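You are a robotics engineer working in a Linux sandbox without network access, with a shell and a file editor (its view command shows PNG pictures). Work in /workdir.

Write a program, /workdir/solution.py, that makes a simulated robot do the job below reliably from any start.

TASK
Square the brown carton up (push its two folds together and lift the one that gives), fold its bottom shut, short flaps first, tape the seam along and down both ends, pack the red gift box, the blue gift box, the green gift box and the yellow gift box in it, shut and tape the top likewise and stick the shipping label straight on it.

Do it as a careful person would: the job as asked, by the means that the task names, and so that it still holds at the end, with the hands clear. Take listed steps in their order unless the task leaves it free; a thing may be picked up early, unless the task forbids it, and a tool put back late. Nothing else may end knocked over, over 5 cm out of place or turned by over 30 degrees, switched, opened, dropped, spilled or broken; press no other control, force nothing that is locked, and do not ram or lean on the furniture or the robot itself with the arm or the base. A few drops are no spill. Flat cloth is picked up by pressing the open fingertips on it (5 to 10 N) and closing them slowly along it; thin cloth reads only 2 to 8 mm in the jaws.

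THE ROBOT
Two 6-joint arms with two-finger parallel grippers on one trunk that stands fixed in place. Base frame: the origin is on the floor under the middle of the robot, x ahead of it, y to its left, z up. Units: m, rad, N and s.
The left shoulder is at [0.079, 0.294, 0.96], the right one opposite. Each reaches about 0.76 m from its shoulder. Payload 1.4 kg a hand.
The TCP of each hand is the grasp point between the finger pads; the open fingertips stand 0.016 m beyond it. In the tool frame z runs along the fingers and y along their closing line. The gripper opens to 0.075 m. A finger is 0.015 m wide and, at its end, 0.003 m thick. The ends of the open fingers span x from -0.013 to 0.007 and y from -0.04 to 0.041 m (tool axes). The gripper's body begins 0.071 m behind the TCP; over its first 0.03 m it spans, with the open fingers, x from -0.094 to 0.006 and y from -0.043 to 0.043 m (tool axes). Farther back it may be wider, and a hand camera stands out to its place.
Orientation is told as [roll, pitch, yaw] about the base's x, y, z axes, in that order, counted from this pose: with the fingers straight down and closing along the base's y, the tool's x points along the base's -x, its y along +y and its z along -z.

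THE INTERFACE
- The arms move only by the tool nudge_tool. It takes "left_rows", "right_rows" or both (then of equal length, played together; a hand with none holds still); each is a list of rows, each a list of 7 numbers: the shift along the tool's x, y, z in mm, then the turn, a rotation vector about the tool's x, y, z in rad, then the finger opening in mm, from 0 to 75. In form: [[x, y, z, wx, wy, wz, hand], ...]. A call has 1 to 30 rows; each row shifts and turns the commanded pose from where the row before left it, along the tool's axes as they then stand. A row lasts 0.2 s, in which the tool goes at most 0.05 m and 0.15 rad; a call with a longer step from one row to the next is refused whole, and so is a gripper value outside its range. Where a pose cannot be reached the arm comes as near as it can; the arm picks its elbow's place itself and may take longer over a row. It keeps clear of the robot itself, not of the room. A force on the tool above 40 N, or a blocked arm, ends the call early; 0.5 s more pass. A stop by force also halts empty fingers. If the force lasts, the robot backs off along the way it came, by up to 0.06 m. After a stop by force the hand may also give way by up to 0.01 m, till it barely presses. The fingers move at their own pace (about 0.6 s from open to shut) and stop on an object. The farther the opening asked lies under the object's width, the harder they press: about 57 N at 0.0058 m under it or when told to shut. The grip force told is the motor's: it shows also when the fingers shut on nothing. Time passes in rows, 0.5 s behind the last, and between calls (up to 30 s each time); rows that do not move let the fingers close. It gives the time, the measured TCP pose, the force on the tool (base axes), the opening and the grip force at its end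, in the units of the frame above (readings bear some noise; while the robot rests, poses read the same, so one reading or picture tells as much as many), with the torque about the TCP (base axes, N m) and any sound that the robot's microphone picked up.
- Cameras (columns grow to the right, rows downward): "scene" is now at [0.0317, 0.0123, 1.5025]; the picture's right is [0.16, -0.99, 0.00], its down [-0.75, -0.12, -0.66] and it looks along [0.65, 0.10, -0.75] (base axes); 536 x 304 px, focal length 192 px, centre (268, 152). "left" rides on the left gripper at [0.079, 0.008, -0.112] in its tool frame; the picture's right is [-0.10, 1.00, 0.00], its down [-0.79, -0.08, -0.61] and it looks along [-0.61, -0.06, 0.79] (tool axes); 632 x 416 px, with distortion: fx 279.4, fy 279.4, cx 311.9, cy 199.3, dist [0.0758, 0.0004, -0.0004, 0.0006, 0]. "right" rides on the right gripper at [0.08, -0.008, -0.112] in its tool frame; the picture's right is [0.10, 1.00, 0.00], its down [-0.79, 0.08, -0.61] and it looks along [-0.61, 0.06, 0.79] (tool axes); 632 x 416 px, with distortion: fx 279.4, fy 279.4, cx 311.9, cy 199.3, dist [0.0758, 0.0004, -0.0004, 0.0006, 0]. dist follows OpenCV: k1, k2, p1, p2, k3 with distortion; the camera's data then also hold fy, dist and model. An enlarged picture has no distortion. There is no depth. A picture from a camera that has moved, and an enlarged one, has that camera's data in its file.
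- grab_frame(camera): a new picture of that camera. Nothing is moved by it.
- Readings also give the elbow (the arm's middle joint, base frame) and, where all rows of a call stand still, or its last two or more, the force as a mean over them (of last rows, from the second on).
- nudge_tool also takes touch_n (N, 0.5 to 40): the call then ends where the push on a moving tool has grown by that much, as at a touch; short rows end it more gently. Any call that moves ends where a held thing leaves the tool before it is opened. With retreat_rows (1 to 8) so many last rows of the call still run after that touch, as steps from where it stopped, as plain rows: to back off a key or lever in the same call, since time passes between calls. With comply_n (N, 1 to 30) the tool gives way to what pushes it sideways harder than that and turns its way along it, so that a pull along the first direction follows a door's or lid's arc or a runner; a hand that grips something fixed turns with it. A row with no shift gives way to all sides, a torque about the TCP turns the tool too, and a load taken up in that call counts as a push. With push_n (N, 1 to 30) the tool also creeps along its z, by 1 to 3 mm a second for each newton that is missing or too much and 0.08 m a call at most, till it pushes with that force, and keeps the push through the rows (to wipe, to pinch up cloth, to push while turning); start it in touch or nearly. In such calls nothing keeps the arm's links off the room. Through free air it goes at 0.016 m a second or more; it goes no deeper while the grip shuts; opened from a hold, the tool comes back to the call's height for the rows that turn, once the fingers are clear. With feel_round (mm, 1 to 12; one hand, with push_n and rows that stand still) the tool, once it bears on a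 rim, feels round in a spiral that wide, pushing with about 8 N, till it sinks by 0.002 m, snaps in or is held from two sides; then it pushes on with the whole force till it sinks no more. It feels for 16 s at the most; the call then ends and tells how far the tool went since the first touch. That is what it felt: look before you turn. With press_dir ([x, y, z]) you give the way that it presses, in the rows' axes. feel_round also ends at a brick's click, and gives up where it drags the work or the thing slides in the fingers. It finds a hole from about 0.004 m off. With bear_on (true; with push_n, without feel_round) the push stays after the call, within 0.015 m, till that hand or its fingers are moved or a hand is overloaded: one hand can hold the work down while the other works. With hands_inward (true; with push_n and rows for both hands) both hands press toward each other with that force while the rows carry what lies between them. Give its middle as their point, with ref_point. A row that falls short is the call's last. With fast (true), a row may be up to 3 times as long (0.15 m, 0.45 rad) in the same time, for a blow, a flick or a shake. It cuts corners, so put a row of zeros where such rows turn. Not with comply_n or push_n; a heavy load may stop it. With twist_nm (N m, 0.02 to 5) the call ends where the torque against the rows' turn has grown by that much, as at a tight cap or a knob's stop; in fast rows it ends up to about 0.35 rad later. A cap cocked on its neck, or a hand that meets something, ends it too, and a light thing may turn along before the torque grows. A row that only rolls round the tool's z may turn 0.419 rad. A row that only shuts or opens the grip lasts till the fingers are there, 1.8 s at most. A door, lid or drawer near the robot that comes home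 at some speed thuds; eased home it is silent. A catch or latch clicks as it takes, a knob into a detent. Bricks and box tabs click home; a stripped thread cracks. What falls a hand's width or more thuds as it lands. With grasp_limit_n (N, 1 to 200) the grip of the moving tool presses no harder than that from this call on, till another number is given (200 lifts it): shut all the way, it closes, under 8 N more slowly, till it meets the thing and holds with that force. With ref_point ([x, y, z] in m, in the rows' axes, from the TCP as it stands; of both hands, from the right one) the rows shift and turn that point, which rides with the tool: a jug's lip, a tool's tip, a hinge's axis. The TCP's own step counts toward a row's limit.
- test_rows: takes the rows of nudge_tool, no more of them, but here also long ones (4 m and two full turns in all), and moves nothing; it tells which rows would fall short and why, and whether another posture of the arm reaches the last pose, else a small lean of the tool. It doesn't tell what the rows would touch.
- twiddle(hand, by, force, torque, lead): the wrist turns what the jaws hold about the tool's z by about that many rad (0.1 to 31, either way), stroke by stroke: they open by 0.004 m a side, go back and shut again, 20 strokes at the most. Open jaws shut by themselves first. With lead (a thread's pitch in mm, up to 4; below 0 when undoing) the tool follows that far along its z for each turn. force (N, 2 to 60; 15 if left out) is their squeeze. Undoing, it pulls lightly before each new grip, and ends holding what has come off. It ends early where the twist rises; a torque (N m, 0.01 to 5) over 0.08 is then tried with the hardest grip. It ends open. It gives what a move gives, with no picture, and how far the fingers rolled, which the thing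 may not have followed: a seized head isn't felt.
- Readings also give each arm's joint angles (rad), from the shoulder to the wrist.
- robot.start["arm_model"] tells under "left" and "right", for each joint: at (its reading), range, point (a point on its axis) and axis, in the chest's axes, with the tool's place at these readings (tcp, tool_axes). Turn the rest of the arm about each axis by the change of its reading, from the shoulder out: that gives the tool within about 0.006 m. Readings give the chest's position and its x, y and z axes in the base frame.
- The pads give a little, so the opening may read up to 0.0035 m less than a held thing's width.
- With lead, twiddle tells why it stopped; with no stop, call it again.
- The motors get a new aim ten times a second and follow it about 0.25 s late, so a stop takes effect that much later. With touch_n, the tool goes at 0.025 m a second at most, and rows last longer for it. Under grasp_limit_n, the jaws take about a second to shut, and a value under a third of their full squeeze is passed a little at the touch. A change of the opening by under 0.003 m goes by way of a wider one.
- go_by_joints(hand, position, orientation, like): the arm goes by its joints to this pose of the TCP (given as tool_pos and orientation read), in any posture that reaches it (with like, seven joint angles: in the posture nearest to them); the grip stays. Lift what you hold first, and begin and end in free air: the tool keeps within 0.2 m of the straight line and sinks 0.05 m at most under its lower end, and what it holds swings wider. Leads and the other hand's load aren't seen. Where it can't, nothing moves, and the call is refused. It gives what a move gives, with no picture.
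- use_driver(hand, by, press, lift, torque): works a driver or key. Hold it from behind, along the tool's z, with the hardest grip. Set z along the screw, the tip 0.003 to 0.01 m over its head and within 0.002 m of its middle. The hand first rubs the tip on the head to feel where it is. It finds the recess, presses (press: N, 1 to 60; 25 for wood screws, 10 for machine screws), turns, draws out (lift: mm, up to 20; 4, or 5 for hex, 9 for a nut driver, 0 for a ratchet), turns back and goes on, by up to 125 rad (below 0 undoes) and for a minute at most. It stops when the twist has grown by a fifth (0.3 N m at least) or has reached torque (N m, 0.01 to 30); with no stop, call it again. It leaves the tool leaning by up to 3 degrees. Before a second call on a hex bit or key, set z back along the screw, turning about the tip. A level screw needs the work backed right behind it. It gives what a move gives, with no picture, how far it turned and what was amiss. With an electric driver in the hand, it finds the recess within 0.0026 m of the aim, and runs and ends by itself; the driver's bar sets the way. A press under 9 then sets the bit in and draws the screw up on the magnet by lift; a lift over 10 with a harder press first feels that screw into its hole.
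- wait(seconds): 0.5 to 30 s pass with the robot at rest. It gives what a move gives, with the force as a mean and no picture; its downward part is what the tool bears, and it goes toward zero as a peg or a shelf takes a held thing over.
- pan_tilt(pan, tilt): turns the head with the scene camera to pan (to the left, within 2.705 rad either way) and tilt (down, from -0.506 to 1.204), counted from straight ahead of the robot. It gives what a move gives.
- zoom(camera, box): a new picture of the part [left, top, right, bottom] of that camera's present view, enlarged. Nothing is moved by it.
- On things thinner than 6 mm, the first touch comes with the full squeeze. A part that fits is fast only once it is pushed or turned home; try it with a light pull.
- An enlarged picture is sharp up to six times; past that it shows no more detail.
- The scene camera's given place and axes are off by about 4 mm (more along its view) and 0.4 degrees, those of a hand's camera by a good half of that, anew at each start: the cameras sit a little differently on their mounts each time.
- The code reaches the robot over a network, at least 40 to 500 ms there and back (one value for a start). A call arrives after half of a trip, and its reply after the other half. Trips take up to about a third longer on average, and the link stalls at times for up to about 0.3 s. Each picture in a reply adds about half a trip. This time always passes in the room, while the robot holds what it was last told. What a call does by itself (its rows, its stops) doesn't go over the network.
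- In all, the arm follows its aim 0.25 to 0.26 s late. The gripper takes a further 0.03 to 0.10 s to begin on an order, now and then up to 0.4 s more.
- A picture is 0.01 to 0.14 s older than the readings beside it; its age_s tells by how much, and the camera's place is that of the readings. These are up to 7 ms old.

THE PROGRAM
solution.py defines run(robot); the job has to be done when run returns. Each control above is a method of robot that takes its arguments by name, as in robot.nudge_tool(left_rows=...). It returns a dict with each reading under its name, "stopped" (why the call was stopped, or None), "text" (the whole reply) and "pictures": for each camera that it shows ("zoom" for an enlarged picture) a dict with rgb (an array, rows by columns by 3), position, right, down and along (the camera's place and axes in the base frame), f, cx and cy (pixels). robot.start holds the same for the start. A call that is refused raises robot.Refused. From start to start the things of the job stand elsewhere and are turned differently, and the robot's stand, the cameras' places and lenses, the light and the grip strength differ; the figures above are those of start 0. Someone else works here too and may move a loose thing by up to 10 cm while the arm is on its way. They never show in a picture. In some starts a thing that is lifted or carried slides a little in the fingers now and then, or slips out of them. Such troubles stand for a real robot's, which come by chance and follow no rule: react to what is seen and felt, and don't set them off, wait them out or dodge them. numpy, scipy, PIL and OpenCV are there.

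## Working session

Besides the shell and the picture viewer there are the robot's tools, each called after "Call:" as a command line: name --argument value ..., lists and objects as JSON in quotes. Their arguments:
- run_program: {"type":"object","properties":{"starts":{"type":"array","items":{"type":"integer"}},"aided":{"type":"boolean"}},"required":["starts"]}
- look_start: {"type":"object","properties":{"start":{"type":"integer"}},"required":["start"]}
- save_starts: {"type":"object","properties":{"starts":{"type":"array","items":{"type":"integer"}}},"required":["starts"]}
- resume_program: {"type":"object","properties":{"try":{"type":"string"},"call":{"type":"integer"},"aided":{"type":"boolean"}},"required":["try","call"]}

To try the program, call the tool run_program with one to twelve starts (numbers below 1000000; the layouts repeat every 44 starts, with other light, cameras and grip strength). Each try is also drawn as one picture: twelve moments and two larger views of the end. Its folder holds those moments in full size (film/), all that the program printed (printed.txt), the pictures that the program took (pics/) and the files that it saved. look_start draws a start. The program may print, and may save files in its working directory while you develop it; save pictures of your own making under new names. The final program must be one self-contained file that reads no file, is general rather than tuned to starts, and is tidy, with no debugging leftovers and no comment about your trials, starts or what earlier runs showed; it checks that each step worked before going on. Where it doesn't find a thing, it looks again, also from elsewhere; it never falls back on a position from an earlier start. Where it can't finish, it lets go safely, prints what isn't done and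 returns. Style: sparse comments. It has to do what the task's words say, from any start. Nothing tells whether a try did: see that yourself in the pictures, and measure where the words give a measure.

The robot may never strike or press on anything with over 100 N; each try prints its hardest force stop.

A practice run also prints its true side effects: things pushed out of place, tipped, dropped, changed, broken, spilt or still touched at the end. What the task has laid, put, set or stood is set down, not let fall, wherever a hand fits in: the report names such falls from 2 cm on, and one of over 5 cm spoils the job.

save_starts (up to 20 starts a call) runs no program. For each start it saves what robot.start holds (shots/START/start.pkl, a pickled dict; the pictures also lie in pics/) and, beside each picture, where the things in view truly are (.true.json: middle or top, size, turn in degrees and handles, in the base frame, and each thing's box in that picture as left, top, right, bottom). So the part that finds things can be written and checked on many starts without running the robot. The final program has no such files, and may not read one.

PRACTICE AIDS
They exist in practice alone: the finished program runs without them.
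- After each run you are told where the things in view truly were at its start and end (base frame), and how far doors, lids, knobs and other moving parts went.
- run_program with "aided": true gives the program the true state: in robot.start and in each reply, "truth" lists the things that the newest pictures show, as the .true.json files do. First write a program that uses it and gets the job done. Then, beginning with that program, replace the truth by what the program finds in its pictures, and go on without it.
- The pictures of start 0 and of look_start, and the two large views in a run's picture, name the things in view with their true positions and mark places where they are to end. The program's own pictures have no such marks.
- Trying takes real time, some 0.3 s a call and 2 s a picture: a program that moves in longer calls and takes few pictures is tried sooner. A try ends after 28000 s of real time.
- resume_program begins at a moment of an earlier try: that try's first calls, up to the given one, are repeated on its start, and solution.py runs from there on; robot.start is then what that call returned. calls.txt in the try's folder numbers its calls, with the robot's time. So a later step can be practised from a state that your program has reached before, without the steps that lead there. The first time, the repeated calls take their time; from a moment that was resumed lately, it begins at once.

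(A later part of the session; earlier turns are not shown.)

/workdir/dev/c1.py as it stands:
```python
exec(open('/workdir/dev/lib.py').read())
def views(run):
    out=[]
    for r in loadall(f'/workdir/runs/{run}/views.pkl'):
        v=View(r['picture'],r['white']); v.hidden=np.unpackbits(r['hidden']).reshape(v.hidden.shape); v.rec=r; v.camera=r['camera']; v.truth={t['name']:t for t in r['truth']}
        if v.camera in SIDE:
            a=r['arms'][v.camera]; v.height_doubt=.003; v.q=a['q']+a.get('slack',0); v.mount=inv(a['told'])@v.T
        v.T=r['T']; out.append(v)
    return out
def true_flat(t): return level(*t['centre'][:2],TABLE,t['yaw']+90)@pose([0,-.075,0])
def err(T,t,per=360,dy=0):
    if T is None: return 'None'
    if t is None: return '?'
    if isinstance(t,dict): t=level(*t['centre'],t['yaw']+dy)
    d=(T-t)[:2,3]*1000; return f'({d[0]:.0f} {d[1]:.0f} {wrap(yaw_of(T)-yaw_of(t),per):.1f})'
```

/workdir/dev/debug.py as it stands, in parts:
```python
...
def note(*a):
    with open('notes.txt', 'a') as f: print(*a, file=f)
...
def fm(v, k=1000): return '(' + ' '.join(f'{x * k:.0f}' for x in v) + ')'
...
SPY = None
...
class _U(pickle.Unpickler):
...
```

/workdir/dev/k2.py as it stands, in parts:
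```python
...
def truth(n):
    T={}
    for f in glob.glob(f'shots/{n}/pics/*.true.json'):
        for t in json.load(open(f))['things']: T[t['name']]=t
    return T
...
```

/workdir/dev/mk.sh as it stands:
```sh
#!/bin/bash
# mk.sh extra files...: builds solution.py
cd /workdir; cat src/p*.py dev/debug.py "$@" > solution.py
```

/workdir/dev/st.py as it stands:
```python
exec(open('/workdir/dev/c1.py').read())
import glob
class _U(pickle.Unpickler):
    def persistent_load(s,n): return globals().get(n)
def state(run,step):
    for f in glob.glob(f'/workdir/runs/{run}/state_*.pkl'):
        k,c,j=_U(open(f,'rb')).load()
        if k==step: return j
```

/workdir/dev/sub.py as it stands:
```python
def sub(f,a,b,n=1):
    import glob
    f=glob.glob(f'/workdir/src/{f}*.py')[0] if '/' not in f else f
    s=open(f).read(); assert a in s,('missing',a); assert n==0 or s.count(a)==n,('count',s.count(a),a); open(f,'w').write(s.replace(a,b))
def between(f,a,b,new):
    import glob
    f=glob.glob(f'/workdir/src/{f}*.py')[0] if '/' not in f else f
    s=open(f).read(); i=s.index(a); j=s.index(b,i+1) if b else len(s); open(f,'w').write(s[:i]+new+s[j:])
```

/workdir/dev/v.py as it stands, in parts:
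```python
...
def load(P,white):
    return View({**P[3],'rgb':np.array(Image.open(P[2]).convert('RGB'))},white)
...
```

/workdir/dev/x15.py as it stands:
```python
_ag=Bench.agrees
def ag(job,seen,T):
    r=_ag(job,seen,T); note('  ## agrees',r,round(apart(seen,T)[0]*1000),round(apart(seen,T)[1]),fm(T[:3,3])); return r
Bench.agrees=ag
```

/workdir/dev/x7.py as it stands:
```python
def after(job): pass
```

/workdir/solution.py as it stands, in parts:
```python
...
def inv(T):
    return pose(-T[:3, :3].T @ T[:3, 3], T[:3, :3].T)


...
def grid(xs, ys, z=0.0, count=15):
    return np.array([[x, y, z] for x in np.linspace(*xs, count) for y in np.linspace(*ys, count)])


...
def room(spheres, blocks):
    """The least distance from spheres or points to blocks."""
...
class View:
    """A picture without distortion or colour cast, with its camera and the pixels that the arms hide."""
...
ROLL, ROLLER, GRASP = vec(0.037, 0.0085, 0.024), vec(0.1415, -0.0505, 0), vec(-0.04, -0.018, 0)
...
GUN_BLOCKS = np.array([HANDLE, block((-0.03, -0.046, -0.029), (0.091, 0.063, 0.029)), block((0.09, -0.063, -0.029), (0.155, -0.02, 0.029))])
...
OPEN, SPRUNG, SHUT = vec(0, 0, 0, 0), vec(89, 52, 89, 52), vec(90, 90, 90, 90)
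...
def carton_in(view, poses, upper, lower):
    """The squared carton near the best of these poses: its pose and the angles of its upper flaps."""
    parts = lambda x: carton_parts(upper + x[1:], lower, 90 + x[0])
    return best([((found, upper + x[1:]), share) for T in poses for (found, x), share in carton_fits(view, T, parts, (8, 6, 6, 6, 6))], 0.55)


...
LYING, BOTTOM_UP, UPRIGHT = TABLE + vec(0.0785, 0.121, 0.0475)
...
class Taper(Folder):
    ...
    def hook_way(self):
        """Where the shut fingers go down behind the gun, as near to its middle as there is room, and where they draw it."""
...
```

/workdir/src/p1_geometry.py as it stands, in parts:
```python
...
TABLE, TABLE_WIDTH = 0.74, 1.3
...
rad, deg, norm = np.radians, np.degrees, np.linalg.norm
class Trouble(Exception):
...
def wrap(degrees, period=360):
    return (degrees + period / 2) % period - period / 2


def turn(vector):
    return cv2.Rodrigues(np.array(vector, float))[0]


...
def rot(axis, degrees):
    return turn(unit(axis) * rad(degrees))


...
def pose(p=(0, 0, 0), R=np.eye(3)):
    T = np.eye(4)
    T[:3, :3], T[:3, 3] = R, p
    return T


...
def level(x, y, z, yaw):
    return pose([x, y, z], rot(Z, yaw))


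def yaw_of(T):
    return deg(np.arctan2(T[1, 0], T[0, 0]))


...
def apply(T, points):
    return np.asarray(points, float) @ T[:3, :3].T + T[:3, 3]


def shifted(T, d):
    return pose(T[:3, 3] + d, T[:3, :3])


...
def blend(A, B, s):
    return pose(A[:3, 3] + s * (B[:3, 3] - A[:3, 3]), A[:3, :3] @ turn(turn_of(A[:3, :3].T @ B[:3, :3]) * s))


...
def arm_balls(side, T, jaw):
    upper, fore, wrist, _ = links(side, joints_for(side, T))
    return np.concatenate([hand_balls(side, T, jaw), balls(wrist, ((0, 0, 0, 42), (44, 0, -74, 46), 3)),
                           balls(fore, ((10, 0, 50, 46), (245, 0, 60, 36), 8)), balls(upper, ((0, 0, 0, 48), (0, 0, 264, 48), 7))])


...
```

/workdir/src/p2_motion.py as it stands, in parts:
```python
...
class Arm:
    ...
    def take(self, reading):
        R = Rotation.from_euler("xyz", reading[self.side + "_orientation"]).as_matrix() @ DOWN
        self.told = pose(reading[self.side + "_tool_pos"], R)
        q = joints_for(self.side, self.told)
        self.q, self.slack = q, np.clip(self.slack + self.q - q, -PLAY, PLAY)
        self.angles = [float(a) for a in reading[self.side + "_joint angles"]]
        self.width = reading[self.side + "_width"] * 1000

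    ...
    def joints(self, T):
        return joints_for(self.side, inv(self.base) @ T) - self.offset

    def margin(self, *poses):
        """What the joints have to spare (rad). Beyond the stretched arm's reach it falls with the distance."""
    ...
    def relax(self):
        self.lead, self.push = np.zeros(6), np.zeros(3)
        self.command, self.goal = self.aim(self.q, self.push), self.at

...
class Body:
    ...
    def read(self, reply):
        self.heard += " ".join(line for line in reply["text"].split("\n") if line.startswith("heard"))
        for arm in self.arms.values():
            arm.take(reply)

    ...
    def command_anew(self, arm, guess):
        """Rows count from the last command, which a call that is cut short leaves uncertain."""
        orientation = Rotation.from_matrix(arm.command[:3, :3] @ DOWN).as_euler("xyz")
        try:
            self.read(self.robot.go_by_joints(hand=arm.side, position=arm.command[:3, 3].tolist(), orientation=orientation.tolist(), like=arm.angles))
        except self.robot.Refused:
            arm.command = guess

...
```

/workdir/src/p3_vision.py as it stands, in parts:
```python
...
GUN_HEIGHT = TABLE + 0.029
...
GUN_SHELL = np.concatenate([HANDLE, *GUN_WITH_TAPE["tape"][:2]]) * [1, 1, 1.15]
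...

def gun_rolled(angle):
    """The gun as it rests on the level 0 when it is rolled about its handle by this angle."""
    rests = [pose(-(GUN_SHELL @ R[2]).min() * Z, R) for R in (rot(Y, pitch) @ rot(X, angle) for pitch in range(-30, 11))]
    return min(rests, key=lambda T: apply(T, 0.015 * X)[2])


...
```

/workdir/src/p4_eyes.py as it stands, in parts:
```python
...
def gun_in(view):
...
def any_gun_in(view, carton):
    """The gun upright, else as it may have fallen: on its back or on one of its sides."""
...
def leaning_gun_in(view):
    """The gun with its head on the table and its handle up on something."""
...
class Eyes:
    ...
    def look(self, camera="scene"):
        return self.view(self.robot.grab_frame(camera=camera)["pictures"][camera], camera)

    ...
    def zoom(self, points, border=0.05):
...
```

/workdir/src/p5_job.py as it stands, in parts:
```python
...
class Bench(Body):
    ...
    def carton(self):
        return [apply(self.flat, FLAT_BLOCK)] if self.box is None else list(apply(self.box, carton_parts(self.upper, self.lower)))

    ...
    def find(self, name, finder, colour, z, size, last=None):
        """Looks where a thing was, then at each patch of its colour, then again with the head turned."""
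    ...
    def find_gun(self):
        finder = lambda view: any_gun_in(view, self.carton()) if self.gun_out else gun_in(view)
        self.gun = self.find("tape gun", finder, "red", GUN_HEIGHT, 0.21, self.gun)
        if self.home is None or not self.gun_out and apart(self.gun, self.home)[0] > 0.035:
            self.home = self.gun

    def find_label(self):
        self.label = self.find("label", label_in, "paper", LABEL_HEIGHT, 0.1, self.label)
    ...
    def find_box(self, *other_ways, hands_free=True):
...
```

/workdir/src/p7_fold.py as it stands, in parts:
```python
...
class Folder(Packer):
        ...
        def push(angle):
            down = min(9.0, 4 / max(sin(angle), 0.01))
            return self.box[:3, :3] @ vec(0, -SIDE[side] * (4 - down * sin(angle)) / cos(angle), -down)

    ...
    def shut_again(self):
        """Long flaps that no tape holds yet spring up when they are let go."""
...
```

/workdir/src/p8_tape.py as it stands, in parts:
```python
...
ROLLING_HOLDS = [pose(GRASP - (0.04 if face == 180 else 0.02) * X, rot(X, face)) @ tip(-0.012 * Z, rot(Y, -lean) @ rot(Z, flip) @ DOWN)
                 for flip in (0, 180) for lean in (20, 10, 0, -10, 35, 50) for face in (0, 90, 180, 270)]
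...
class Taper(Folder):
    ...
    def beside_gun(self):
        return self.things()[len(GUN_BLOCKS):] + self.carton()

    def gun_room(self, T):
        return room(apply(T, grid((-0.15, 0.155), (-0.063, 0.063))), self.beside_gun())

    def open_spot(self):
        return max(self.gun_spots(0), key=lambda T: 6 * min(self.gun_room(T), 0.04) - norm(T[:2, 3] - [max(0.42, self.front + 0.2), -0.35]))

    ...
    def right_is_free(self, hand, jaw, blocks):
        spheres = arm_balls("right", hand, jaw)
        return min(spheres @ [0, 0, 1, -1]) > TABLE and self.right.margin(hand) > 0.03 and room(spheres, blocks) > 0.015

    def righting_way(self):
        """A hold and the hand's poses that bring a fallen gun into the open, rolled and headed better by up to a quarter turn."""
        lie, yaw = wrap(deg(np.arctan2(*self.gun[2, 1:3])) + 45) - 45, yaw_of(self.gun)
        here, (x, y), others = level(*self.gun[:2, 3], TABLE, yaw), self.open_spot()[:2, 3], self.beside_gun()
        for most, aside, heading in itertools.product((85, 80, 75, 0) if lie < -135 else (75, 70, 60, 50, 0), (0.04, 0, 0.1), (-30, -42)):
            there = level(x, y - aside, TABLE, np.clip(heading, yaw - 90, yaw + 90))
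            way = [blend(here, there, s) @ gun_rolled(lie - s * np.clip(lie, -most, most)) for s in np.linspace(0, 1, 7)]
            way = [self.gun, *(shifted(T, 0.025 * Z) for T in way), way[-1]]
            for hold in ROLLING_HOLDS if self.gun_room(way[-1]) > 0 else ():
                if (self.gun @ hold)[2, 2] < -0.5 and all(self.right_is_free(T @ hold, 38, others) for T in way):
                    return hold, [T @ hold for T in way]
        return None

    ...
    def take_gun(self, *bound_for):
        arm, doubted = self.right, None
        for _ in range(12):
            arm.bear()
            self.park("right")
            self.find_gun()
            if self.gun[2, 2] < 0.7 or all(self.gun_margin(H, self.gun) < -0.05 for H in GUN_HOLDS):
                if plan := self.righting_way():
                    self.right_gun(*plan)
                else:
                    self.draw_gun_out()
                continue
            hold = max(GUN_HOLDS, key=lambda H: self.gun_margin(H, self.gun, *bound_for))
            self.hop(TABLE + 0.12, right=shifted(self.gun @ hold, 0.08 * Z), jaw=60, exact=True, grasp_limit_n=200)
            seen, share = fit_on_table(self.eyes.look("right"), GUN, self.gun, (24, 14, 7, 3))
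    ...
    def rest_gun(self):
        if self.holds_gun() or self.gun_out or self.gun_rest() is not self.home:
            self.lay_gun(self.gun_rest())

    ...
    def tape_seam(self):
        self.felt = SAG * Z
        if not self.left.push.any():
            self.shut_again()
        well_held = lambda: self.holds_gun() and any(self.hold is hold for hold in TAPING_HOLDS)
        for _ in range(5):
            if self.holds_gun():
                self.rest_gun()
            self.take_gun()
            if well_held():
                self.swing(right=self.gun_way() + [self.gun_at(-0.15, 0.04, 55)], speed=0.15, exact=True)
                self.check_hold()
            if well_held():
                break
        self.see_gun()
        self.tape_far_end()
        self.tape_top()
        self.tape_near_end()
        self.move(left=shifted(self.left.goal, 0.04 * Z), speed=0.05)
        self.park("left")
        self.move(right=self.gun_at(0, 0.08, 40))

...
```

View /tmp/a.png

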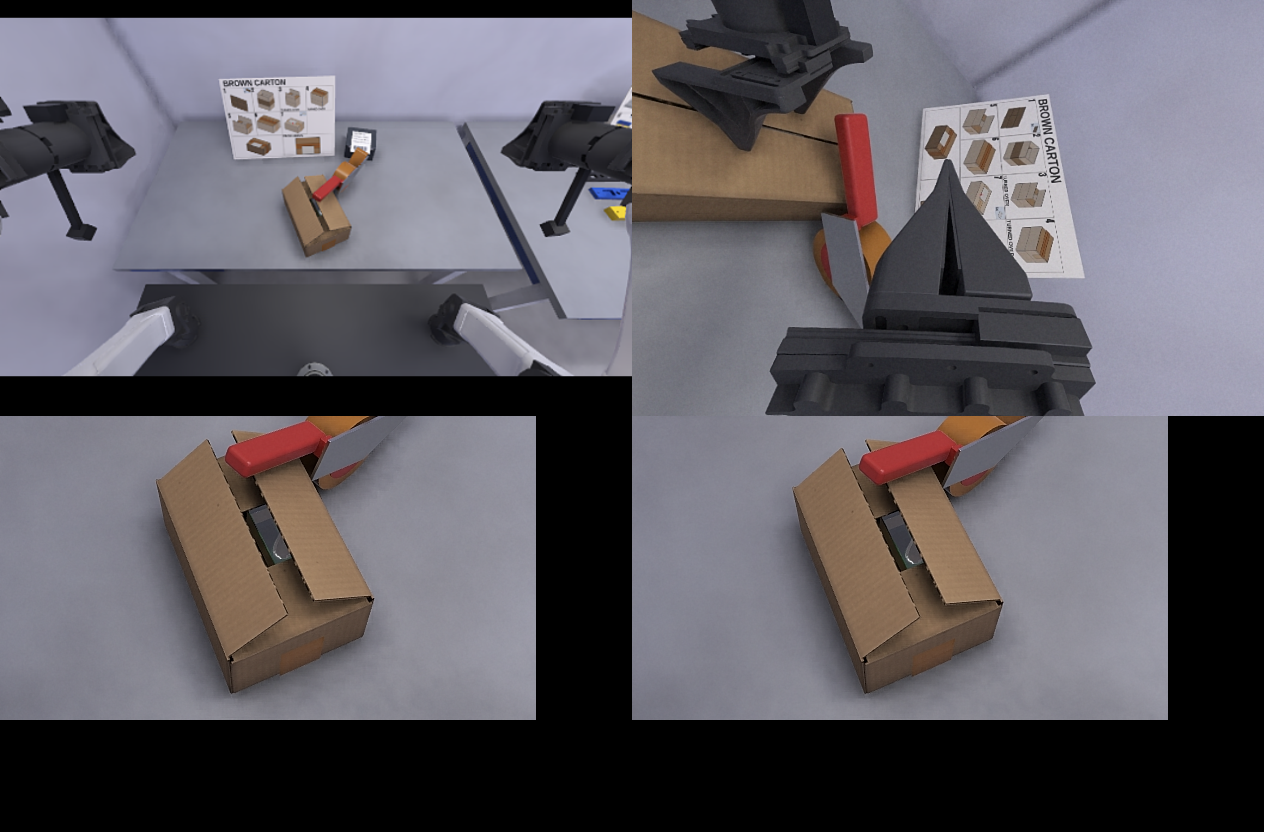

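```bash
cd /workdir && cat dev/sub.py && python3 - <<'E'
exec(open('/workdir/dev/sub.py').read())
sub('p3','''def gun_rolled(angle):
    """The gun as it rests on the level 0 when it is rolled about its handle by this angle."""
    rests = [pose(-(GUN_SHELL @ R[2]).min() * Z, R) for R in (rot(Y, pitch) @ rot(X, angle) for pitch in range(-30, 11))]
    return min(rests, key=lambda T: apply(T, 0.015 * X)[2])
''','''def gun_rolled(angle, lean=0):
    """The gun as it rests on the level 0 when it is rolled about its handle by this angle, and that is propped up by the lean."""
    def pitched(pitch):
        R = rot(Y, pitch) @ rot(X, angle)
        return pose(-(GUN_SHELL @ R[2]).min() * Z, R)

    return pitched(lean + min(range(-30, 11), key=lambda pitch: apply(pitched(pitch), 0.015 * X)[2]))


def roll_and_lean(gun):
    angle = wrap(deg(np.arctan2(*gun[2, 1:3])) + 45) - 45
    return angle, deg(np.arcsin(gun_rolled(angle)[2, 0]) - np.arcsin(gun[2, 0]))
''')
sub('p5','''        finder = lambda view: any_gun_in(view, self.carton()) if self.gun_out else gun_in(view)
        self.gun = self.find("tape gun", finder, "red", GUN_HEIGHT, 0.21, self.gun)
''','''        finder = lambda view: any_gun_in(view, self.carton()) if self.gun_out else gun_in(view)
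        try:
            self.gun = self.find("tape gun", finder, "red", GUN_HEIGHT, 0.21, self.gun)
        except Trouble:
            self.gun = self.find("tape gun", leaning_gun_in if self.gun_out else gun_in, "red", GUN_HEIGHT, 0.25)
''')
sub('p8_','''        lie, yaw = wrap(deg(np.arctan2(*self.gun[2, 1:3])) + 45) - 45, yaw_of(self.gun)
        here, (x, y), others = level(*self.gun[:2, 3], TABLE, yaw), self.open_spot()[:2, 3], self.beside_gun()
''','''        (lie, lean), yaw = roll_and_lean(self.gun), yaw_of(self.gun)
        here, (x, y) = level(*self.gun[:2, 3], TABLE, yaw), self.open_spot()[:2, 3]
        # The fingertips must come right up to whatever props the handle.
        others = [corners - (0.035 if self.gun_leans() else 0) * Z for corners in self.beside_gun()]
''')
sub('p8_','''gun_rolled(lie - s * np.clip(lie, -most, most)) for s''','''gun_rolled(lie - s * np.clip(lie, -most, most), (1 - s * s) * lean) for s''')
sub('p8_','''    def righting_way(self):
''','''    def gun_leans(self):
        return roll_and_lean(self.gun)[1] > 10

    def righting_way(self):
''')
sub('p8_','''            if self.gun[2, 2] < 0.7 or all(''','''            if self.gun_leans() and self.left.push.any():
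                raise Trouble("the tape gun has fallen against something")
            if self.gun[2, 2] < 0.97 or all(''')
sub('p8_','''        if not self.left.push.any():
            self.shut_again()
        well_held''','''        if not self.left.push.any():
            self.find_gun()
            if self.gun_leans():
                self.rest_gun()
            self.shut_again()
        well_held''')
E
cat > /tmp/t7.py <<'E'
exec(open('/workdir/dev/st.py').read())
for a in (0,90,-90,-180): print(a, roll_and_lean(gun_rolled(a)), roll_and_lean(gun_rolled(a,20)))
print(roll_and_lean(level(.4,-.3,GUN_HEIGHT,10)))
E
python3 /tmp/t7.py; echo 'UPTO=1' > /tmp/u1.py; bash dev/mk.sh dev/x7.py /tmp/u1.py
```

```text
def sub(f,a,b,n=1):
    import glob
    f=glob.glob(f'/workdir/src/{f}*.py')[0] if '/' not in f else f
    s=open(f).read(); assert a in s,('missing',a); assert n==0 or s.count(a)==n,('count',s.count(a),a); open(f,'w').write(s.replace(a,b))
def between(f,a,b,new):
    import glob
    f=glob.glob(f'/workdir/src/{f}*.py')[0] if '/' not in f else f
    s=open(f).read(); i=s.index(a); j=s.index(b,i+1) if b else len(s); open(f,'w').write(s[:i]+new+s[j:])
0 (np.float64(0.0), np.float64(0.0)) (np.float64(0.0), np.float64(20.0))
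90 (np.float64(90.0), np.float64(0.0)) (np.float64(90.0), np.float64(20.0))
-90 (np.float64(-90.0), np.float64(0.0)) (np.float64(-90.0), np.float64(20.0))
-180 (np.float64(-180.0), np.float64(0.0)) (np.float64(-180.0), np.float64(20.0))
(np.float64(0.0), np.float64(0.0))
```

Call:
run_program --starts '[192]' --aided true

```text
start 192: the program ran to its end; ended at 101 s after 69 calls; force stops 0; side effects: none; picture: runs/088_start192/film.png
truly, at the start (base frame, m): brown carton middle [0.374, 0.057, 0.742], turned -14.0 degrees; red gift box middle [0.617, 0.303, 0.756], turned -86.0 degrees; brown carton inside top [0.364, 0.019, 0.818], turned -14.0 degrees; blue gift box middle [0.339, 0.305, 0.756], turned 81.0 degrees; green gift box middle [0.501, 0.222, 0.756], turned -14.0 degrees; yellow gift box middle [0.52, 0.392, 0.756], turned 78.0 degrees; shipping label middle [0.717, -0.185, 0.815], turned -100.0 degrees; brown carton left top flap middle [0.36, 0.143, 0.748], turned to 0.0 degrees (shut 90.0, open 0.0); brown carton left bottom flap middle [0.32, -0.011, 0.748], turned to 0.0 degrees (shut 90.0, open 0.0); brown carton front top flap middle [0.395, 0.138, 0.742], turned to 0.0 degrees (shut 90.0, open 0.0); brown carton front bottom flap middle [0.353, -0.024, 0.742], turned to 0.0 degrees (shut 90.0, open 0.0); brown carton left wall middle [0.34, 0.066, 0.748], turned to 2.0 degrees (shut 90.0, open 0.0); brown carton back bottom flap middle [0.499, -0.061, 0.751], turned to 0.0 degrees (shut 90.0, open 0.0); brown carton back top flap middle [0.54, 0.101, 0.751], turned to 0.0 degrees (shut 90.0, open 0.0); brown carton back wall middle [0.519, 0.02, 0.751], turned to 178.0 degrees (shut 90.0, open 0.0); red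 tape gun middle [0.493, -0.259, 0.769], turned 25.0 degrees
truly, at the end (base frame, m): brown carton middle [0.374, 0.057, 0.742], turned -14.0 degrees; red gift box middle [0.617, 0.303, 0.756], turned -86.0 degrees; brown carton inside top [0.364, 0.019, 0.818], turned -14.0 degrees; blue gift box middle [0.339, 0.305, 0.756], turned 81.0 degrees; green gift box middle [0.501, 0.222, 0.756], turned -14.0 degrees; yellow gift box middle [0.52, 0.392, 0.756], turned 78.0 degrees; shipping label middle [0.717, -0.185, 0.815], turned -100.0 degrees
truly, parts that move: brown carton left top flap turns from 90 (shut) to 0 (open) degrees: 0 at the start, 0 to 0 on the way, 0 at the end; brown carton left bottom flap turns from 90 (shut) to 0 (open) degrees: 0 at the start, 0 to 0 on the way, 0 at the end; brown carton front top flap turns from 90 (shut) to 0 (open) degrees: 0 at the start, 0 to 0 on the way, 0 at the end; brown carton front bottom flap turns from 90 (shut) to 0 (open) degrees: 0 at the start, 0 to 0 on the way, 0 at the end; brown carton left wall turns from 90 (shut) to 0 (open) degrees: 2 at the start, 2 to 2 on the way, 2 at the end; brown carton back bottom flap turns from 90 (shut) to 0 (open) degrees: 0 at the start, 0 to 0 on the way, 0 at the end; brown carton back top flap turns from 90 (shut) to 0 (open) degrees: 0 at the start, 0 to 0 on the way, 0 at the end; brown carton back wall turns from 90 (shut) to 0 (open) degrees: 178 at the start, 178 to 178 on the way, 178 at the end
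```

```bash
cd /workdir && cp solution_087.py solution.py && cat > /tmp/t8.py <<'E'
exec(open('/workdir/dev/st.py').read())
import time
def pic(f):
    j=json.load(open(f[:-4]+'.json')); j['rgb']=cv2.imread(f)[...,::-1]; return j
job=state('088_start192',1); d='/workdir/runs/087_start192/pics/'
def V(n):
    v=View(pic(d+f'{n}_zoom.png'),job.eyes.white['scene']); v.T=v.T@job.eyes.error['scene']; return v
job.gifts={}; job.upper=job.lower=SHUT; job.gun_out=True
job.box=carton_in(V(582),[level(.407,0,UPRIGHT,21)],SPRUNG,SHUT)[0]; print(TABLE,job.box[:3,3],yaw_of(job.box))
for n in (566,569,575):
    job.gun=leaning_gun_in(V(n))
    if job.gun is None: print(n,None); continue
    t=time.time(); print(n,apply(job.gun,GRASP),roll_and_lean(job.gun),yaw_of(job.gun))
    p=job.righting_way(); print(time.time()-t)
    if p:
        for T in p[1]: G=T@inv(p[0]); print('  ',T[:3,3],T[:3,2],round(room(np.concatenate([apply(G,grid(*b[[0,-1],:2].T,z)) for b in GUN_BLOCKS for z in b[:2,2]]),job.beside_gun()),3))
    else: print(job.hook_way())
E
python3 /tmp/t8.py
```

```text
0.74 [0.4062 0.0026 0.7875] 21.992477144866527
566 [ 0.5219 -0.0464  0.8509] (np.float64(-89.950879958945), np.float64(46.4541777864819)) -47.22469711271453
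1.058351755142212Traceback (most recent call last):
  File "/tmp/t8.py", line 17, in <module>
    else: print(job.hook_way())
                ~~~~~~~~~~~~^^
  File "/workdir/src/p8_tape.py", line 84, in hook_way
    raise Trouble("the tape gun lies where no finger gets at it")
Trouble: the tape gun lies where no finger gets at it
```

```bash
cd /workdir && cat > /tmp/t9.py <<'E'
exec(open('/tmp/t8.py').read().split('for n in')[0])
job.gun=leaning_gun_in(V(566)); print(job.open_spot()[:3,3], [b.mean(0) for b in job.leaflet])
others=[c-0.035*Z for c in job.beside_gun()]
keys=[(f,l,c) for f in (0,180) for l in (20,10,0,-10,35,50) for c in (0,90,180,270)]
(lie, lean), yaw = roll_and_lean(job.gun), yaw_of(job.gun)
here, (x, y) = level(*job.gun[:2, 3], TABLE, yaw), job.open_spot()[:2, 3]
for k,h in zip(keys,ROLLING_HOLDS):
    H=job.gun@h
    if H[2,2]<-.5:
        s=arm_balls('right',H,38); print(k,H[:3,2],round(job.right.margin(H),2),round(room(s,others[:2]),3),round(room(s,others[2:]),3))
print([job.gun_room(level(x,y-a,TABLE,h)@gun_rolled(lie+75)) for a in (.04,0,.1) for h in (-30,-42)])
E
python3 /tmp/t9.py; grep -n "def margin" -A8 src/p2*; grep -n "LIMITS\|RANGE" src/p1* | head; grep -n "def arm_balls" -B16 -A14 src/p1*
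```

```text
0.74 [0.4062 0.0026 0.7875] 21.992477144866527
[ 0.44  -0.35   0.769] [array([0.7746, 0.177 , 0.8654])]
(0, 20, 90) [-0.064   0.0703 -0.9955] -0.2 0.167 0.048
(0, 10, 90) [-0.1803  0.1962 -0.9638] -0.21 0.15 0.047
(0, 0, 90) [-0.2913  0.3161 -0.9029] -0.22 0.129 0.046
(0, -10, 90) [-0.3933  0.4263 -0.8146] -0.24 0.108 0.044
(0, 35, 90) [ 0.1131 -0.1213 -0.9862] -0.19 0.182 0.048
(0, 50, 90) [ 0.2825 -0.3046 -0.9096] 0.13 0.185 0.046
(180, 20, 90) [-0.064   0.0703 -0.9955] -0.17 0.183 0.048
(180, 10, 90) [-0.1803  0.1962 -0.9638] -0.18 0.176 0.047
(180, 0, 90) [-0.2913  0.3161 -0.9029] -0.19 0.149 0.046
(180, -10, 90) [-0.3933  0.4263 -0.8146] -0.26 0.121 0.045
(180, 35, 90) [ 0.1131 -0.1213 -0.9862] 0.16 0.184 0.048
(180, 50, 90) [ 0.2825 -0.3046 -0.9096] 0.23 0.186 0.046
[np.float64(0.15346455061869735), np.float64(0.14140025899259862), np.float64(0.11360448009164831), np.float64(0.1035395912912109), np.float64(0.21335288583976594), np.float64(0.19976081064731013)]
50:    def margin(self, *poses):
51-        """What the joints have to spare (rad). Beyond the stretched arm's reach it falls with the distance."""
52-        q = np.array([self.joints(T) for T in poses])
53-        spare = np.minimum(q - LIMITS[:, 0], LIMITS[:, 1] - q)
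54-        for k in np.flatnonzero(q[:, 2] < LIMITS[2, 0]):
55-            spare[k, 2] = -3 * apart(self.base @ fk(self.side, np.clip(q[k], *LIMITS.T) + self.offset), poses[k])[0]
56-        camera_off_trunk = room(np.array([apply(T, [0.09, 0, -0.122]) for T in poses]), TRUNK) - 0.033
57-        return min(spare.min(), 6 * camera_off_trunk)
58-
132:LIMITS = np.array([[-2.583, 3.019], [-1.535, 2.059], [0.45, 3.054], [-1.535, 1.535], [0.035, 3.106], [-2.059, 2.059]])
182-def balls(T, *runs):
183-    """Rows of (x, y, z, radius) along straight runs, each given by its two ends and a count."""
184-    rows = np.concatenate([np.linspace(a, b, n) for a, b, n in runs]) / 1000
185-    return np.column_stack([apply(T, rows[:, :3]), rows[:, 3]])
186-
187-
188-def hand_balls(side, T, jaw):
189-    runs = [((-44, 0, -110, 34), (-44, 0, -200, 36), 4), ((-5, 0, -150, 9), (70, 8 * SIDE[side], -125, 9), 6),
190-            ((88, 8 * SIDE[side], -122, 16),) * 2 + (1,), ((-12, 0, -86, 20), (-76, 0, -86, 20), 3)]
191-    for s in (-1, 1):
192-        y = s * jaw / 2
193-        runs += [((2, y + 2 * s, 11, 5), (-6, y + 13 * s, -62, 14), 6), ((-9, y + 2 * s, 11, 5), (-62, y + 9 * s, -62, 12), 7),
194-                 ((-12, 27 * s, -86, 20), (-76, 27 * s, -86, 20), 3)]
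195-    return balls(T, *runs)
196-
197-
198:def arm_balls(side, T, jaw):
199-    upper, fore, wrist, _ = links(side, joints_for(side, T))
200-    return np.concatenate([hand_balls(side, T, jaw), balls(wrist, ((0, 0, 0, 42), (44, 0, -74, 46), 3)),
201-                           balls(fore, ((10, 0, 50, 46), (245, 0, 60, 36), 8)), balls(upper, ((0, 0, 0, 48), (0, 0, 264, 48), 7))])
202-
203-
204-def gap(a, b):
205-    return np.min(norm(a[:, None, :3] - b[:, :3], axis=-1) - a[:, 3:] - b[:, 3])
206-
207-
208-def room(spheres, blocks):
209-    """The least distance from spheres or points to blocks."""
210-    least = 1.0
211-    for corners in blocks:
212-        edges = corners[[4, 2, 1]] - corners[0]
```

```bash
cd /workdir && cat > /tmp/t10.py <<'E'
exec(open('/tmp/t9.py').read().split('for k,h')[0])
for k,h in zip(keys,ROLLING_HOLDS):
    if (job.gun@h)[2,2]<-.5 and job.right.margin(job.gun@h)>0:
      print(k,room(arm_balls('right',job.gun@h,38),job.beside_gun()))
      for most in (75,0):
        there=level(x,y-.04,TABLE,-42)
        way=[shifted(blend(here,there,s)@gun_rolled(lie-s*np.clip(lie,-most,most),(1-s*s)*lean),.025*Z)@h for s in np.linspace(0,1,7)]
        print('  ',most,[round(float(job.right.margin(T)),2) for T in way],[round(float(min(arm_balls('right',T,38)@[0,0,1,-1])-TABLE),3) for T in way],job.right.joints(way[-1]))
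E
python3 /tmp/t10.py
```

```text
0.74 [0.4062 0.0026 0.7875] 21.992477144866527
[ 0.44  -0.35   0.769] [array([0.7746, 0.177 , 0.8654])]
(0, 50, 90) 0.011338280926520231
   75 [-0.17, 0.66, 0.67, 0.64, 0.24, -0.37, -1.07] [0.131, 0.129, 0.12, 0.106, 0.085, 0.059, 0.012] [-0.5101  1.4752  2.7433 -2.6051  1.1569  1.2166]
   0 [-0.17, 0.39, 0.63, 0.88, 0.78, 0.54, 0.24] [0.131, 0.129, 0.123, 0.112, 0.096, 0.065, 0.0] [ 0.2578  0.5489  2.8166 -1.244   2.5124  0.4321]
(180, 35, 90) 0.012802986554752652
   75 [-0.01, 0.4, 0.4, 0.36, 0.25, -0.35, -1.09] [0.133, 0.13, 0.121, 0.108, 0.086, 0.06, 0.002] [-0.3335  1.5672  2.7585 -2.6246  1.0852 -1.95  ]
   0 [-0.01, 0.31, 0.24, 0.17, 0.08, -0.06, -0.35] [0.133, 0.13, 0.124, 0.114, 0.098, 0.076, 0.034] [ 0.3177  0.6189  2.767  -0.8977  2.4035 -2.4073]
(180, 50, 90) 0.010922860330586762
   75 [0.13, 0.5, 0.51, 0.47, 0.3, -0.45, -1.2] [0.131, 0.129, 0.119, 0.106, 0.085, 0.046, -0.007] [-0.0197  1.6588  2.6808 -2.7332  1.6464 -1.8939]
   0 [0.13, 0.4, 0.33, 0.25, 0.14, -0.08, -0.54] [0.131, 0.129, 0.122, 0.112, 0.096, 0.056, 0.002] [ 0.3688  1.0394  2.7323 -1.5625  2.603  -2.6008]
```

```bash
cd /workdir && python3 - <<'E'
exec(open('/workdir/dev/sub.py').read())
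between('p8_','    def righting_way(self):','    def hook_way(self):','''    def righting_way(self):
        """A hold and the hand's poses that bring a fallen gun into the open, rolled and headed better by up to a quarter turn."""
        (lie, lean), leans, yaw = roll_and_lean(self.gun), self.gun_leans(), yaw_of(self.gun)
        here, (x, y) = level(*self.gun[:2, 3], TABLE, yaw), self.open_spot()[:2, 3]
        # The fingertips may come right up to whatever props the handle.
        others = [corners - 0.025 * leans * Z for corners in self.beside_gun()]
        rolls = (85, 80, 75, 0) if lie < -135 else (75, 70, 60, 50, 0)
        for lowered, most, aside, heading in itertools.product((1, 0.85, 0.7, 0.4) if leans else [1], rolls, (0.04, 0, 0.1), (-30, -42)):
            there = level(x, y - aside, TABLE, np.clip(heading, yaw - 90, yaw + 90))
            way = [blend(here, there, s) @ gun_rolled(lie - s * np.clip(lie, -most, most), lean * (1 - lowered * s * s))
                   for s in np.linspace(0.08 * leans, 1, 7)]
            way = [self.gun, *(shifted(T, 0.025 * Z) for T in way), way[-1]]
            for hold in ROLLING_HOLDS if self.gun_room(way[-1]) > 0 else ():
                if (self.gun @ hold)[2, 2] < -0.5 and all(self.right_is_free(T @ hold, 38, others) for T in way):
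                    return hold, [T @ hold for T in way]
        return None

''')
E
python3 /tmp/t8.py; grep -n "def eased" -A12 src/p2*; grep -n "def take" -B3 -A16 src/p2*;  grep -n "class Arm" -A16 src/p2*; grep -n "class Body" -A16 src/p2*
```

```text
0.74 [0.4062 0.0026 0.7875] 21.992477144866527
566 [ 0.5219 -0.0464  0.8509] (np.float64(-89.950879958945), np.float64(46.4541777864819)) -47.22469711271453
2.5670599937438965
   [ 0.4998 -0.0224  0.8619] [ 0.2825 -0.3046 -0.9096] -0.013
   [ 0.4905 -0.0491  0.8865] [ 0.2926 -0.3005 -0.9078] -0.004
   [ 0.472  -0.0997  0.8833] [ 0.3278 -0.3072 -0.8934] -0.001
   [ 0.4525 -0.1496  0.8772] [ 0.3853 -0.3291 -0.8621] 0.038
   [ 0.4324 -0.1993  0.8676] [ 0.4647 -0.3613 -0.8084] 0.066
   [ 0.4122 -0.2493  0.8536] [ 0.5625 -0.3973 -0.725 ] 0.089
   [ 0.3925 -0.3002  0.8359] [ 0.6715 -0.4295 -0.6039] 0.136
   [ 0.3747 -0.3523  0.8139] [ 0.7789 -0.449  -0.4379] 0.191
   [ 0.3747 -0.3523  0.7889] [ 0.7789 -0.449  -0.4379] 0.191
569 [ 0.5304 -0.0503  0.851 ] (np.float64(124.63078724961508), np.float64(26.46730965933847)) -45.58198788276547
0.3376789093017578
   [ 0.5113 -0.0324  0.862 ] [ 0.4268  0.3275 -0.843 ] -0.024
   [ 0.4999 -0.0583  0.8865] [ 0.3506  0.287  -0.8915] -0.016
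   [ 0.4779 -0.1083  0.881 ] [ 0.2202  0.1742 -0.9598] -0.005
   [ 0.4563 -0.1589  0.8692] [ 0.12    0.0205 -0.9926] 0.035
   [ 0.4351 -0.21    0.8565] [ 0.0571 -0.1639 -0.9848] 0.058
   [ 0.4147 -0.2616  0.8424] [ 0.0325 -0.3641 -0.9308] 0.096
   [ 0.3954 -0.3136  0.8213] [ 0.0398 -0.5625 -0.8258] 0.144
   [ 0.3774 -0.3658  0.7945] [ 0.0652 -0.7405 -0.6689] 0.186
   [ 0.3774 -0.3658  0.7695] [ 0.0652 -0.7405 -0.6689] 0.182
575 [ 0.5251 -0.0466  0.8508] (np.float64(-89.96815209568678), np.float64(46.35988858369075)) -46.93155067577725
2.5173757076263428
   [ 0.5029 -0.0228  0.8618] [ 0.285  -0.3043 -0.9089] -0.015
   [ 0.4933 -0.0495  0.8864] [ 0.2949 -0.3004 -0.9071] -0.007
   [ 0.4743 -0.0999  0.8831] [ 0.3299 -0.307  -0.8927] -0.003
   [ 0.4544 -0.1498  0.8771] [ 0.3872 -0.3289 -0.8613] 0.037
   [ 0.4338 -0.1995  0.8675] [ 0.4662 -0.361  -0.8077] 0.066
   [ 0.4131 -0.2495  0.8534] [ 0.5636 -0.397  -0.7244] 0.089
   [ 0.393  -0.3002  0.8358] [ 0.672  -0.4293 -0.6034] 0.136
   [ 0.3747 -0.3523  0.8138] [ 0.7789 -0.4493 -0.4376] 0.191
   [ 0.3747 -0.3523  0.7888] [ 0.7789 -0.4493 -0.4376] 0.191
59:    def eased(self, T, spare=0.1):
60-        """The pose itself, or the least pitched one with the same fingertip place that the arm can take."""
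61-        across = turn(-SIDE[self.side] * self.joints(T)[0] * Z) @ Y
62-        best, most = T, -np.inf
63-        for angle in sorted(range(-70, 41, 2), key=abs):
64-            other = tip(apply(T, FINGERTIP), rot(across, angle) @ T[:3, :3])
65-            if (margin := self.margin(other)) > spare:
66-                return other
67-            if margin > most + 0.005:
68-                best, most = other, margin
69-        return best
70-
71-    def relax(self):
24-    def bear(self, weight=0.0, weight_at=FINGERTIP, push_at=FINGERTIP):
25-        self.weight, self.weight_at, self.push_at = weight, weight_at, push_at
26-
27:    def take(self, reading):
28-        R = Rotation.from_euler("xyz", reading[self.side + "_orientation"]).as_matrix() @ DOWN
29-        self.told = pose(reading[self.side + "_tool_pos"], R)
30-        q = joints_for(self.side, self.told)
31-        self.q, self.slack = q, np.clip(self.slack + self.q - q, -PLAY, PLAY)
32-        self.angles = [float(a) for a in reading[self.side + "_joint angles"]]
33-        self.width = reading[self.side + "_width"] * 1000
34-
35-    @property
36-    def at(self):
37-        return self.base @ fk(self.side, self.q + self.slack + self.offset)
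38-
39-    @property
40-    def end(self):
41-        return apply(self.at, self.push_at)
42-
43-    @property
11:class Arm:
12-    """Turns wanted poses and pushes into commands for soft joints with friction, play and false zeros."""
13-
14-    def __init__(self, side, reading):
15-        self.side = side
16-        self.base, self.offset = np.eye(4), np.zeros(6)
17-        self.q, self.slack = np.zeros(6), np.zeros(6)
18-        self.jaw = 75.0
19-        self.bear()
20-        self.take(reading)
21-        self.relax()
22-        self.command = self.told
23-
24-    def bear(self, weight=0.0, weight_at=FINGERTIP, push_at=FINGERTIP):
25-        self.weight, self.weight_at, self.push_at = weight, weight_at, push_at
26-
27-    def take(self, reading):
109:class Body:
110-    def __init__(self, robot):
111-        self.robot = robot
112-        self.arms = both(lambda s: Arm(s, robot.start))
113-        self.left, self.right = self.arms.values()
114-        self.heard, self.wall, self.strained = "", 0.48, False
115-
116-    def read(self, reply):
117-        self.heard += " ".join(line for line in reply["text"].split("\n") if line.startswith("heard"))
118-        for arm in self.arms.values():
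119-            arm.take(reply)
120-
121-    def send(self, rows, **options):
122-        """Plays rows and tells whether they ran to their end."""
123-        count = len(next(iter(rows.values())))
124-        size = int(np.ceil(count / np.ceil(count / 30)))
125-        for k in range(0, count, size):
```

```bash
cd /workdir && sed -n 71,217p src/p2_motion.py
```

```text
    def relax(self):
        self.lead, self.push = np.zeros(6), np.zeros(3)
        self.command, self.goal = self.aim(self.q, self.push), self.at

    def give(self, q, push):
        R = fk(self.side, q)[:3, :3]
        lift = self.weight * Z
        wrench = np.r_[push + lift, np.cross(R @ self.push_at, push) + np.cross(R @ self.weight_at, lift)]
        return jacobian(self.side, q).T @ wrench / STIFFNESS if wrench.any() else np.zeros(6)

    def aim(self, q, push):
        """The command for these joint angles. The friction of shoulder and elbow grows with what they bear."""
        upper, *frames = links(self.side, q)
        reach = np.array([(T - upper)[:3, 3] for T in frames]) @ np.cross(upper[:3, 1], Z)
        give = self.give(q, push)
        borne = vec(0, reach @ [0.15, 0.19, 0.07] - give[1], 0.07 - give[2], 0, 0, 0)
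        return fk(self.side, np.clip(q + give + self.lead * (FRICTION + 0.19 * abs(borne)), LIMITS[:, 0] + 0.01, LIMITS[:, 1] - 0.01))

    def row(self, T, push, relax=False):
        q = self.joints(T)
        step = q - self.joints(self.goal)
        self.lead = np.zeros(6) if relax else np.clip(self.lead + np.clip(step / 0.003, -0.7, 0.7), -1, 1)
        d = inv(self.command) @ self.aim(q, push)
        d = blend(np.eye(4), d, 1 / max(1.0, norm(d[:3, 3]) / 0.049, norm(turn_of(d[:3, :3])) / 0.148))
        self.command, self.goal, self.push = self.command @ d, T, push
        return [*(d[:3, 3] * 1000).tolist(), *turn_of(d[:3, :3]).tolist(), self.jaw]

    def command_before(self, rows):
        T = self.command
        for row in reversed(rows):
            T = T @ inv(pose(np.divide(row[:3], 1000), turn(np.array(row[3:6]))))
        return T


def as_paths(left, right):
    return {s: [p] if isinstance(p, np.ndarray) else list(p) for s, p in zip(SIDE, (left, right)) if p is not None}


class Body:
    def __init__(self, robot):
        self.robot = robot
        self.arms = both(lambda s: Arm(s, robot.start))
        self.left, self.right = self.arms.values()
        self.heard, self.wall, self.strained = "", 0.48, False

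    def read(self, reply):
        self.heard += " ".join(line for line in reply["text"].split("\n") if line.startswith("heard"))
        for arm in self.arms.values():
            arm.take(reply)

    def send(self, rows, **options):
        """Plays rows and tells whether they ran to their end."""
        count = len(next(iter(rows.values())))
        size = int(np.ceil(count / np.ceil(count / 30)))
        for k in range(0, count, size):
            try:
                reply = self.robot.nudge_tool(**{s + "_rows": r[k:k + size] for s, r in rows.items()}, **options)
            except self.robot.Refused as refusal:
                reply = {**self.robot.wait(seconds=0.5), "stopped": str(refusal)}
            self.read(reply)
            if reply["stopped"] or "out of reach" in reply["text"]:
                self.strained = "blocked" in reply["text"] and all(self.arms[s].push.any() for s in rows)
                measured, short = "is now the measured" in reply["text"], re.search(r"out of reach.*?row (\d+)", reply["text"])
                for s, arm in self.arms.items():
                    guess = arm.told if measured or s not in rows else arm.command_before(rows[s][k + (int(short[1]) if short else 0):])
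                    if s in rows:
                        arm.relax()
                    if s in rows or measured:
                        self.command_anew(arm, guess)
                if reply["stopped"] and not self.strained and "left the tool" not in reply["text"]:
                    raise Trouble(f"a move was stopped ({reply['stopped']})")
                return False
        return True

    def command_anew(self, arm, guess):
        """Rows count from the last command, which a call that is cut short leaves uncertain."""
        orientation = Rotation.from_matrix(arm.command[:3, :3] @ DOWN).as_euler("xyz")
        try:
            self.read(self.robot.go_by_joints(hand=arm.side, position=arm.command[:3, 3].tolist(), orientation=orientation.tolist(), like=arm.angles))
        except self.robot.Refused:
            arm.command = guess

    def move(self, left=None, right=None, speed=0.1, spin=30, jaw=None, push=None, rest=0, exact=False, resume=True, **options):
        """Runs one or both hands through their poses, each pushing (N, base axes) as given for them."""
        paths = as_paths(left, right)
        steps = {s: [self.arms[s].goal] for s in paths}
        pushes = {s: [self.arms[s].push] for s in paths}
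        for k in range(max(map(len, paths.values()))):
            legs = {s: (steps[s][-1], p[min(k, len(p) - 1)]) for s, p in paths.items()}
            wanted = {s: np.atleast_2d((push or {}).get(s, np.zeros(3)))[:k + 1][-1] for s in paths}
            seconds = max(max(*np.divide(apart(*legs[s]), (speed, spin)), norm(wanted[s] - pushes[s][-1]) / 18) for s in paths)
            n = max(1, int(np.ceil(seconds / 0.2 - 1e-6)))
            for s in paths:
                steps[s] += [blend(*legs[s], (i + 1) / n) for i in range(n)]
                pushes[s] += list(np.linspace(pushes[s][-1], wanted[s], n + 1)[1:])
        for s in paths:
            if self.arms[s].margin(*steps[s]) < min(0, self.arms[s].margin(steps[s][0])) - 0.05:
                raise Trouble(f"the {s} hand cannot reach its work")
        rows = {}
        for s in paths:
            arm = self.arms[s]
            if jaw is not None:
                arm.jaw = float(jaw[s] if isinstance(jaw, dict) else jaw)
            rows[s] = [arm.row(T, f) for T, f in zip(steps[s][1:], pushes[s][1:])]
            rows[s] += [arm.row(arm.goal, arm.push) for _ in range(rest + 2 * exact)]
            if exact:
                rows[s].append(arm.row(arm.goal, arm.push, relax=True))
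        if not self.send(rows, **options) and resume and not any(arm.weight and arm.width < 5 for arm in self.arms.values()):
            k = np.argmin(sum(np.array([apart(T, self.arms[s].goal) for T in steps[s]]) @ [1, 0.002] for s in paths))
            self.move(**{s: steps[s][k:] for s in paths}, speed=speed, spin=spin, rest=rest, exact=exact, resume=False,
                      push={s: np.multiply(pushes[s][k:], 0.75 if self.strained else 1) for s in paths}, **options)

    def rub(self, press, left=None, right=None, drag=0.6, tolerance=0.004, **options):
        """Moves hands that press down on something, making up at each pose for what friction has held them back."""
        paths = as_paths(left, right)
        count = len(next(iter(paths.values())))
        lead = {s: (self.arms[s].at - p[0])[2, 3] * Z for s, p in paths.items()}
        pull = {}
        for k in range(count + 2):
            goals = {s: p[min(k, count - 1)] for s, p in paths.items()}
            for s in paths if k < count else ():
                way = (goals[s] - self.arms[s].at)[:3, 3] * [1, 1, 0]
                pull[s] = drag * way / max(norm(way), 0.008)
            self.move(**{s: shifted(goals[s], lead[s]) for s in paths}, push={s: press * (pull[s] - Z) for s in paths}, **options)
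            misses = {s: self.arms[s].end - apply(goals[s], self.arms[s].push_at) for s in paths}
            lead = {s: np.r_[np.clip(lead[s][:2] - 0.8 * misses[s][:2], -0.04, 0.04), max(misses[s][2], 0)] for s in paths}
            if k >= count - 1 and max(norm(miss[:2]) for miss in misses.values()) < tolerance:
                return

    def swing(self, left=None, right=None, speed=0.2, **options):
        """Free travel: the TCP goes straight from pose to pose while the wrist joints turn evenly."""
        paths = as_paths(left, right)
        steps = {s: [self.arms[s].goal] for s in paths}
        for k in range(max(map(len, paths.values()))):
            legs = {s: (steps[s][-1], p[min(k, len(p) - 1)]) for s, p in paths.items()}
            ends = {s: [joints_for(s, T) for T in legs[s]] for s in paths}
            n = 1 + int(max(max(norm(ends[s][1] - ends[s][0]) / 0.13, apart(*legs[s])[0] / speed / 0.18) for s in paths))
            for s, t in itertools.product(paths, np.linspace(0, 1, n + 1)[1:]):
                by_joints = fk(s, ends[s][0] + t * (ends[s][1] - ends[s][0]))
                straight = pose(blend(*legs[s], t)[:3, 3], by_joints[:3, :3])
                spare = min(0.06, self.arms[s].margin(*legs[s]))
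                steps[s].append(legs[s][1] if t == 1 else self.arms[s].eased(self.off_wall(s, straight), spare))
        return self.move(**{s: p[1:] for s, p in steps.items()}, speed=speed, spin=41, **options)

    def off_wall(self, side, T):
        return shifted(T, min(0, self.wall - 0.012 - max(hand_balls(side, T, 75) @ [0, 1, 0, 1])) * Y)
```

```bash
cd /workdir && cat > dev/x16.py <<'E'
def load_state(start):
    import glob
    k,c,job=_U(open(glob.glob('/workdir/runs/088_start192/state_*.pkl')[0],'rb')).load()
    SPY.calls=528
    job.gifts={}; job.upper=job.lower=SHUT; job.gun_out=True; job.box=level(.4062,.0026,UPRIGHT,22)
    for a in job.arms.values():
        a.take(start); a.jaw=float(round(a.width)); a.relax(); job.command_anew(a,a.told)
    job.find_box()
    return 18,job
TRIES=4
def _rg(f):
    def g(job,*a):
        def tell(w):
            job.eyes.look('right'); job.eyes.zoom(job.gun[:3,3],.25); g=SPY.truth.get('red tape gun')
            note('  ## gun',w,fm(job.gun[:3,3]),np.round(roll_and_lean(job.gun)),g and (fm(g['centre']),g['yaw'],g['tilt']))
        tell('before'); f(job,*a); tell('after')
    return g
Taper.right_gun=_rg(Taper.right_gun)
E
bash dev/mk.sh dev/x7.py dev/x15.py dev/x16.py
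```

```text
(no output)
```

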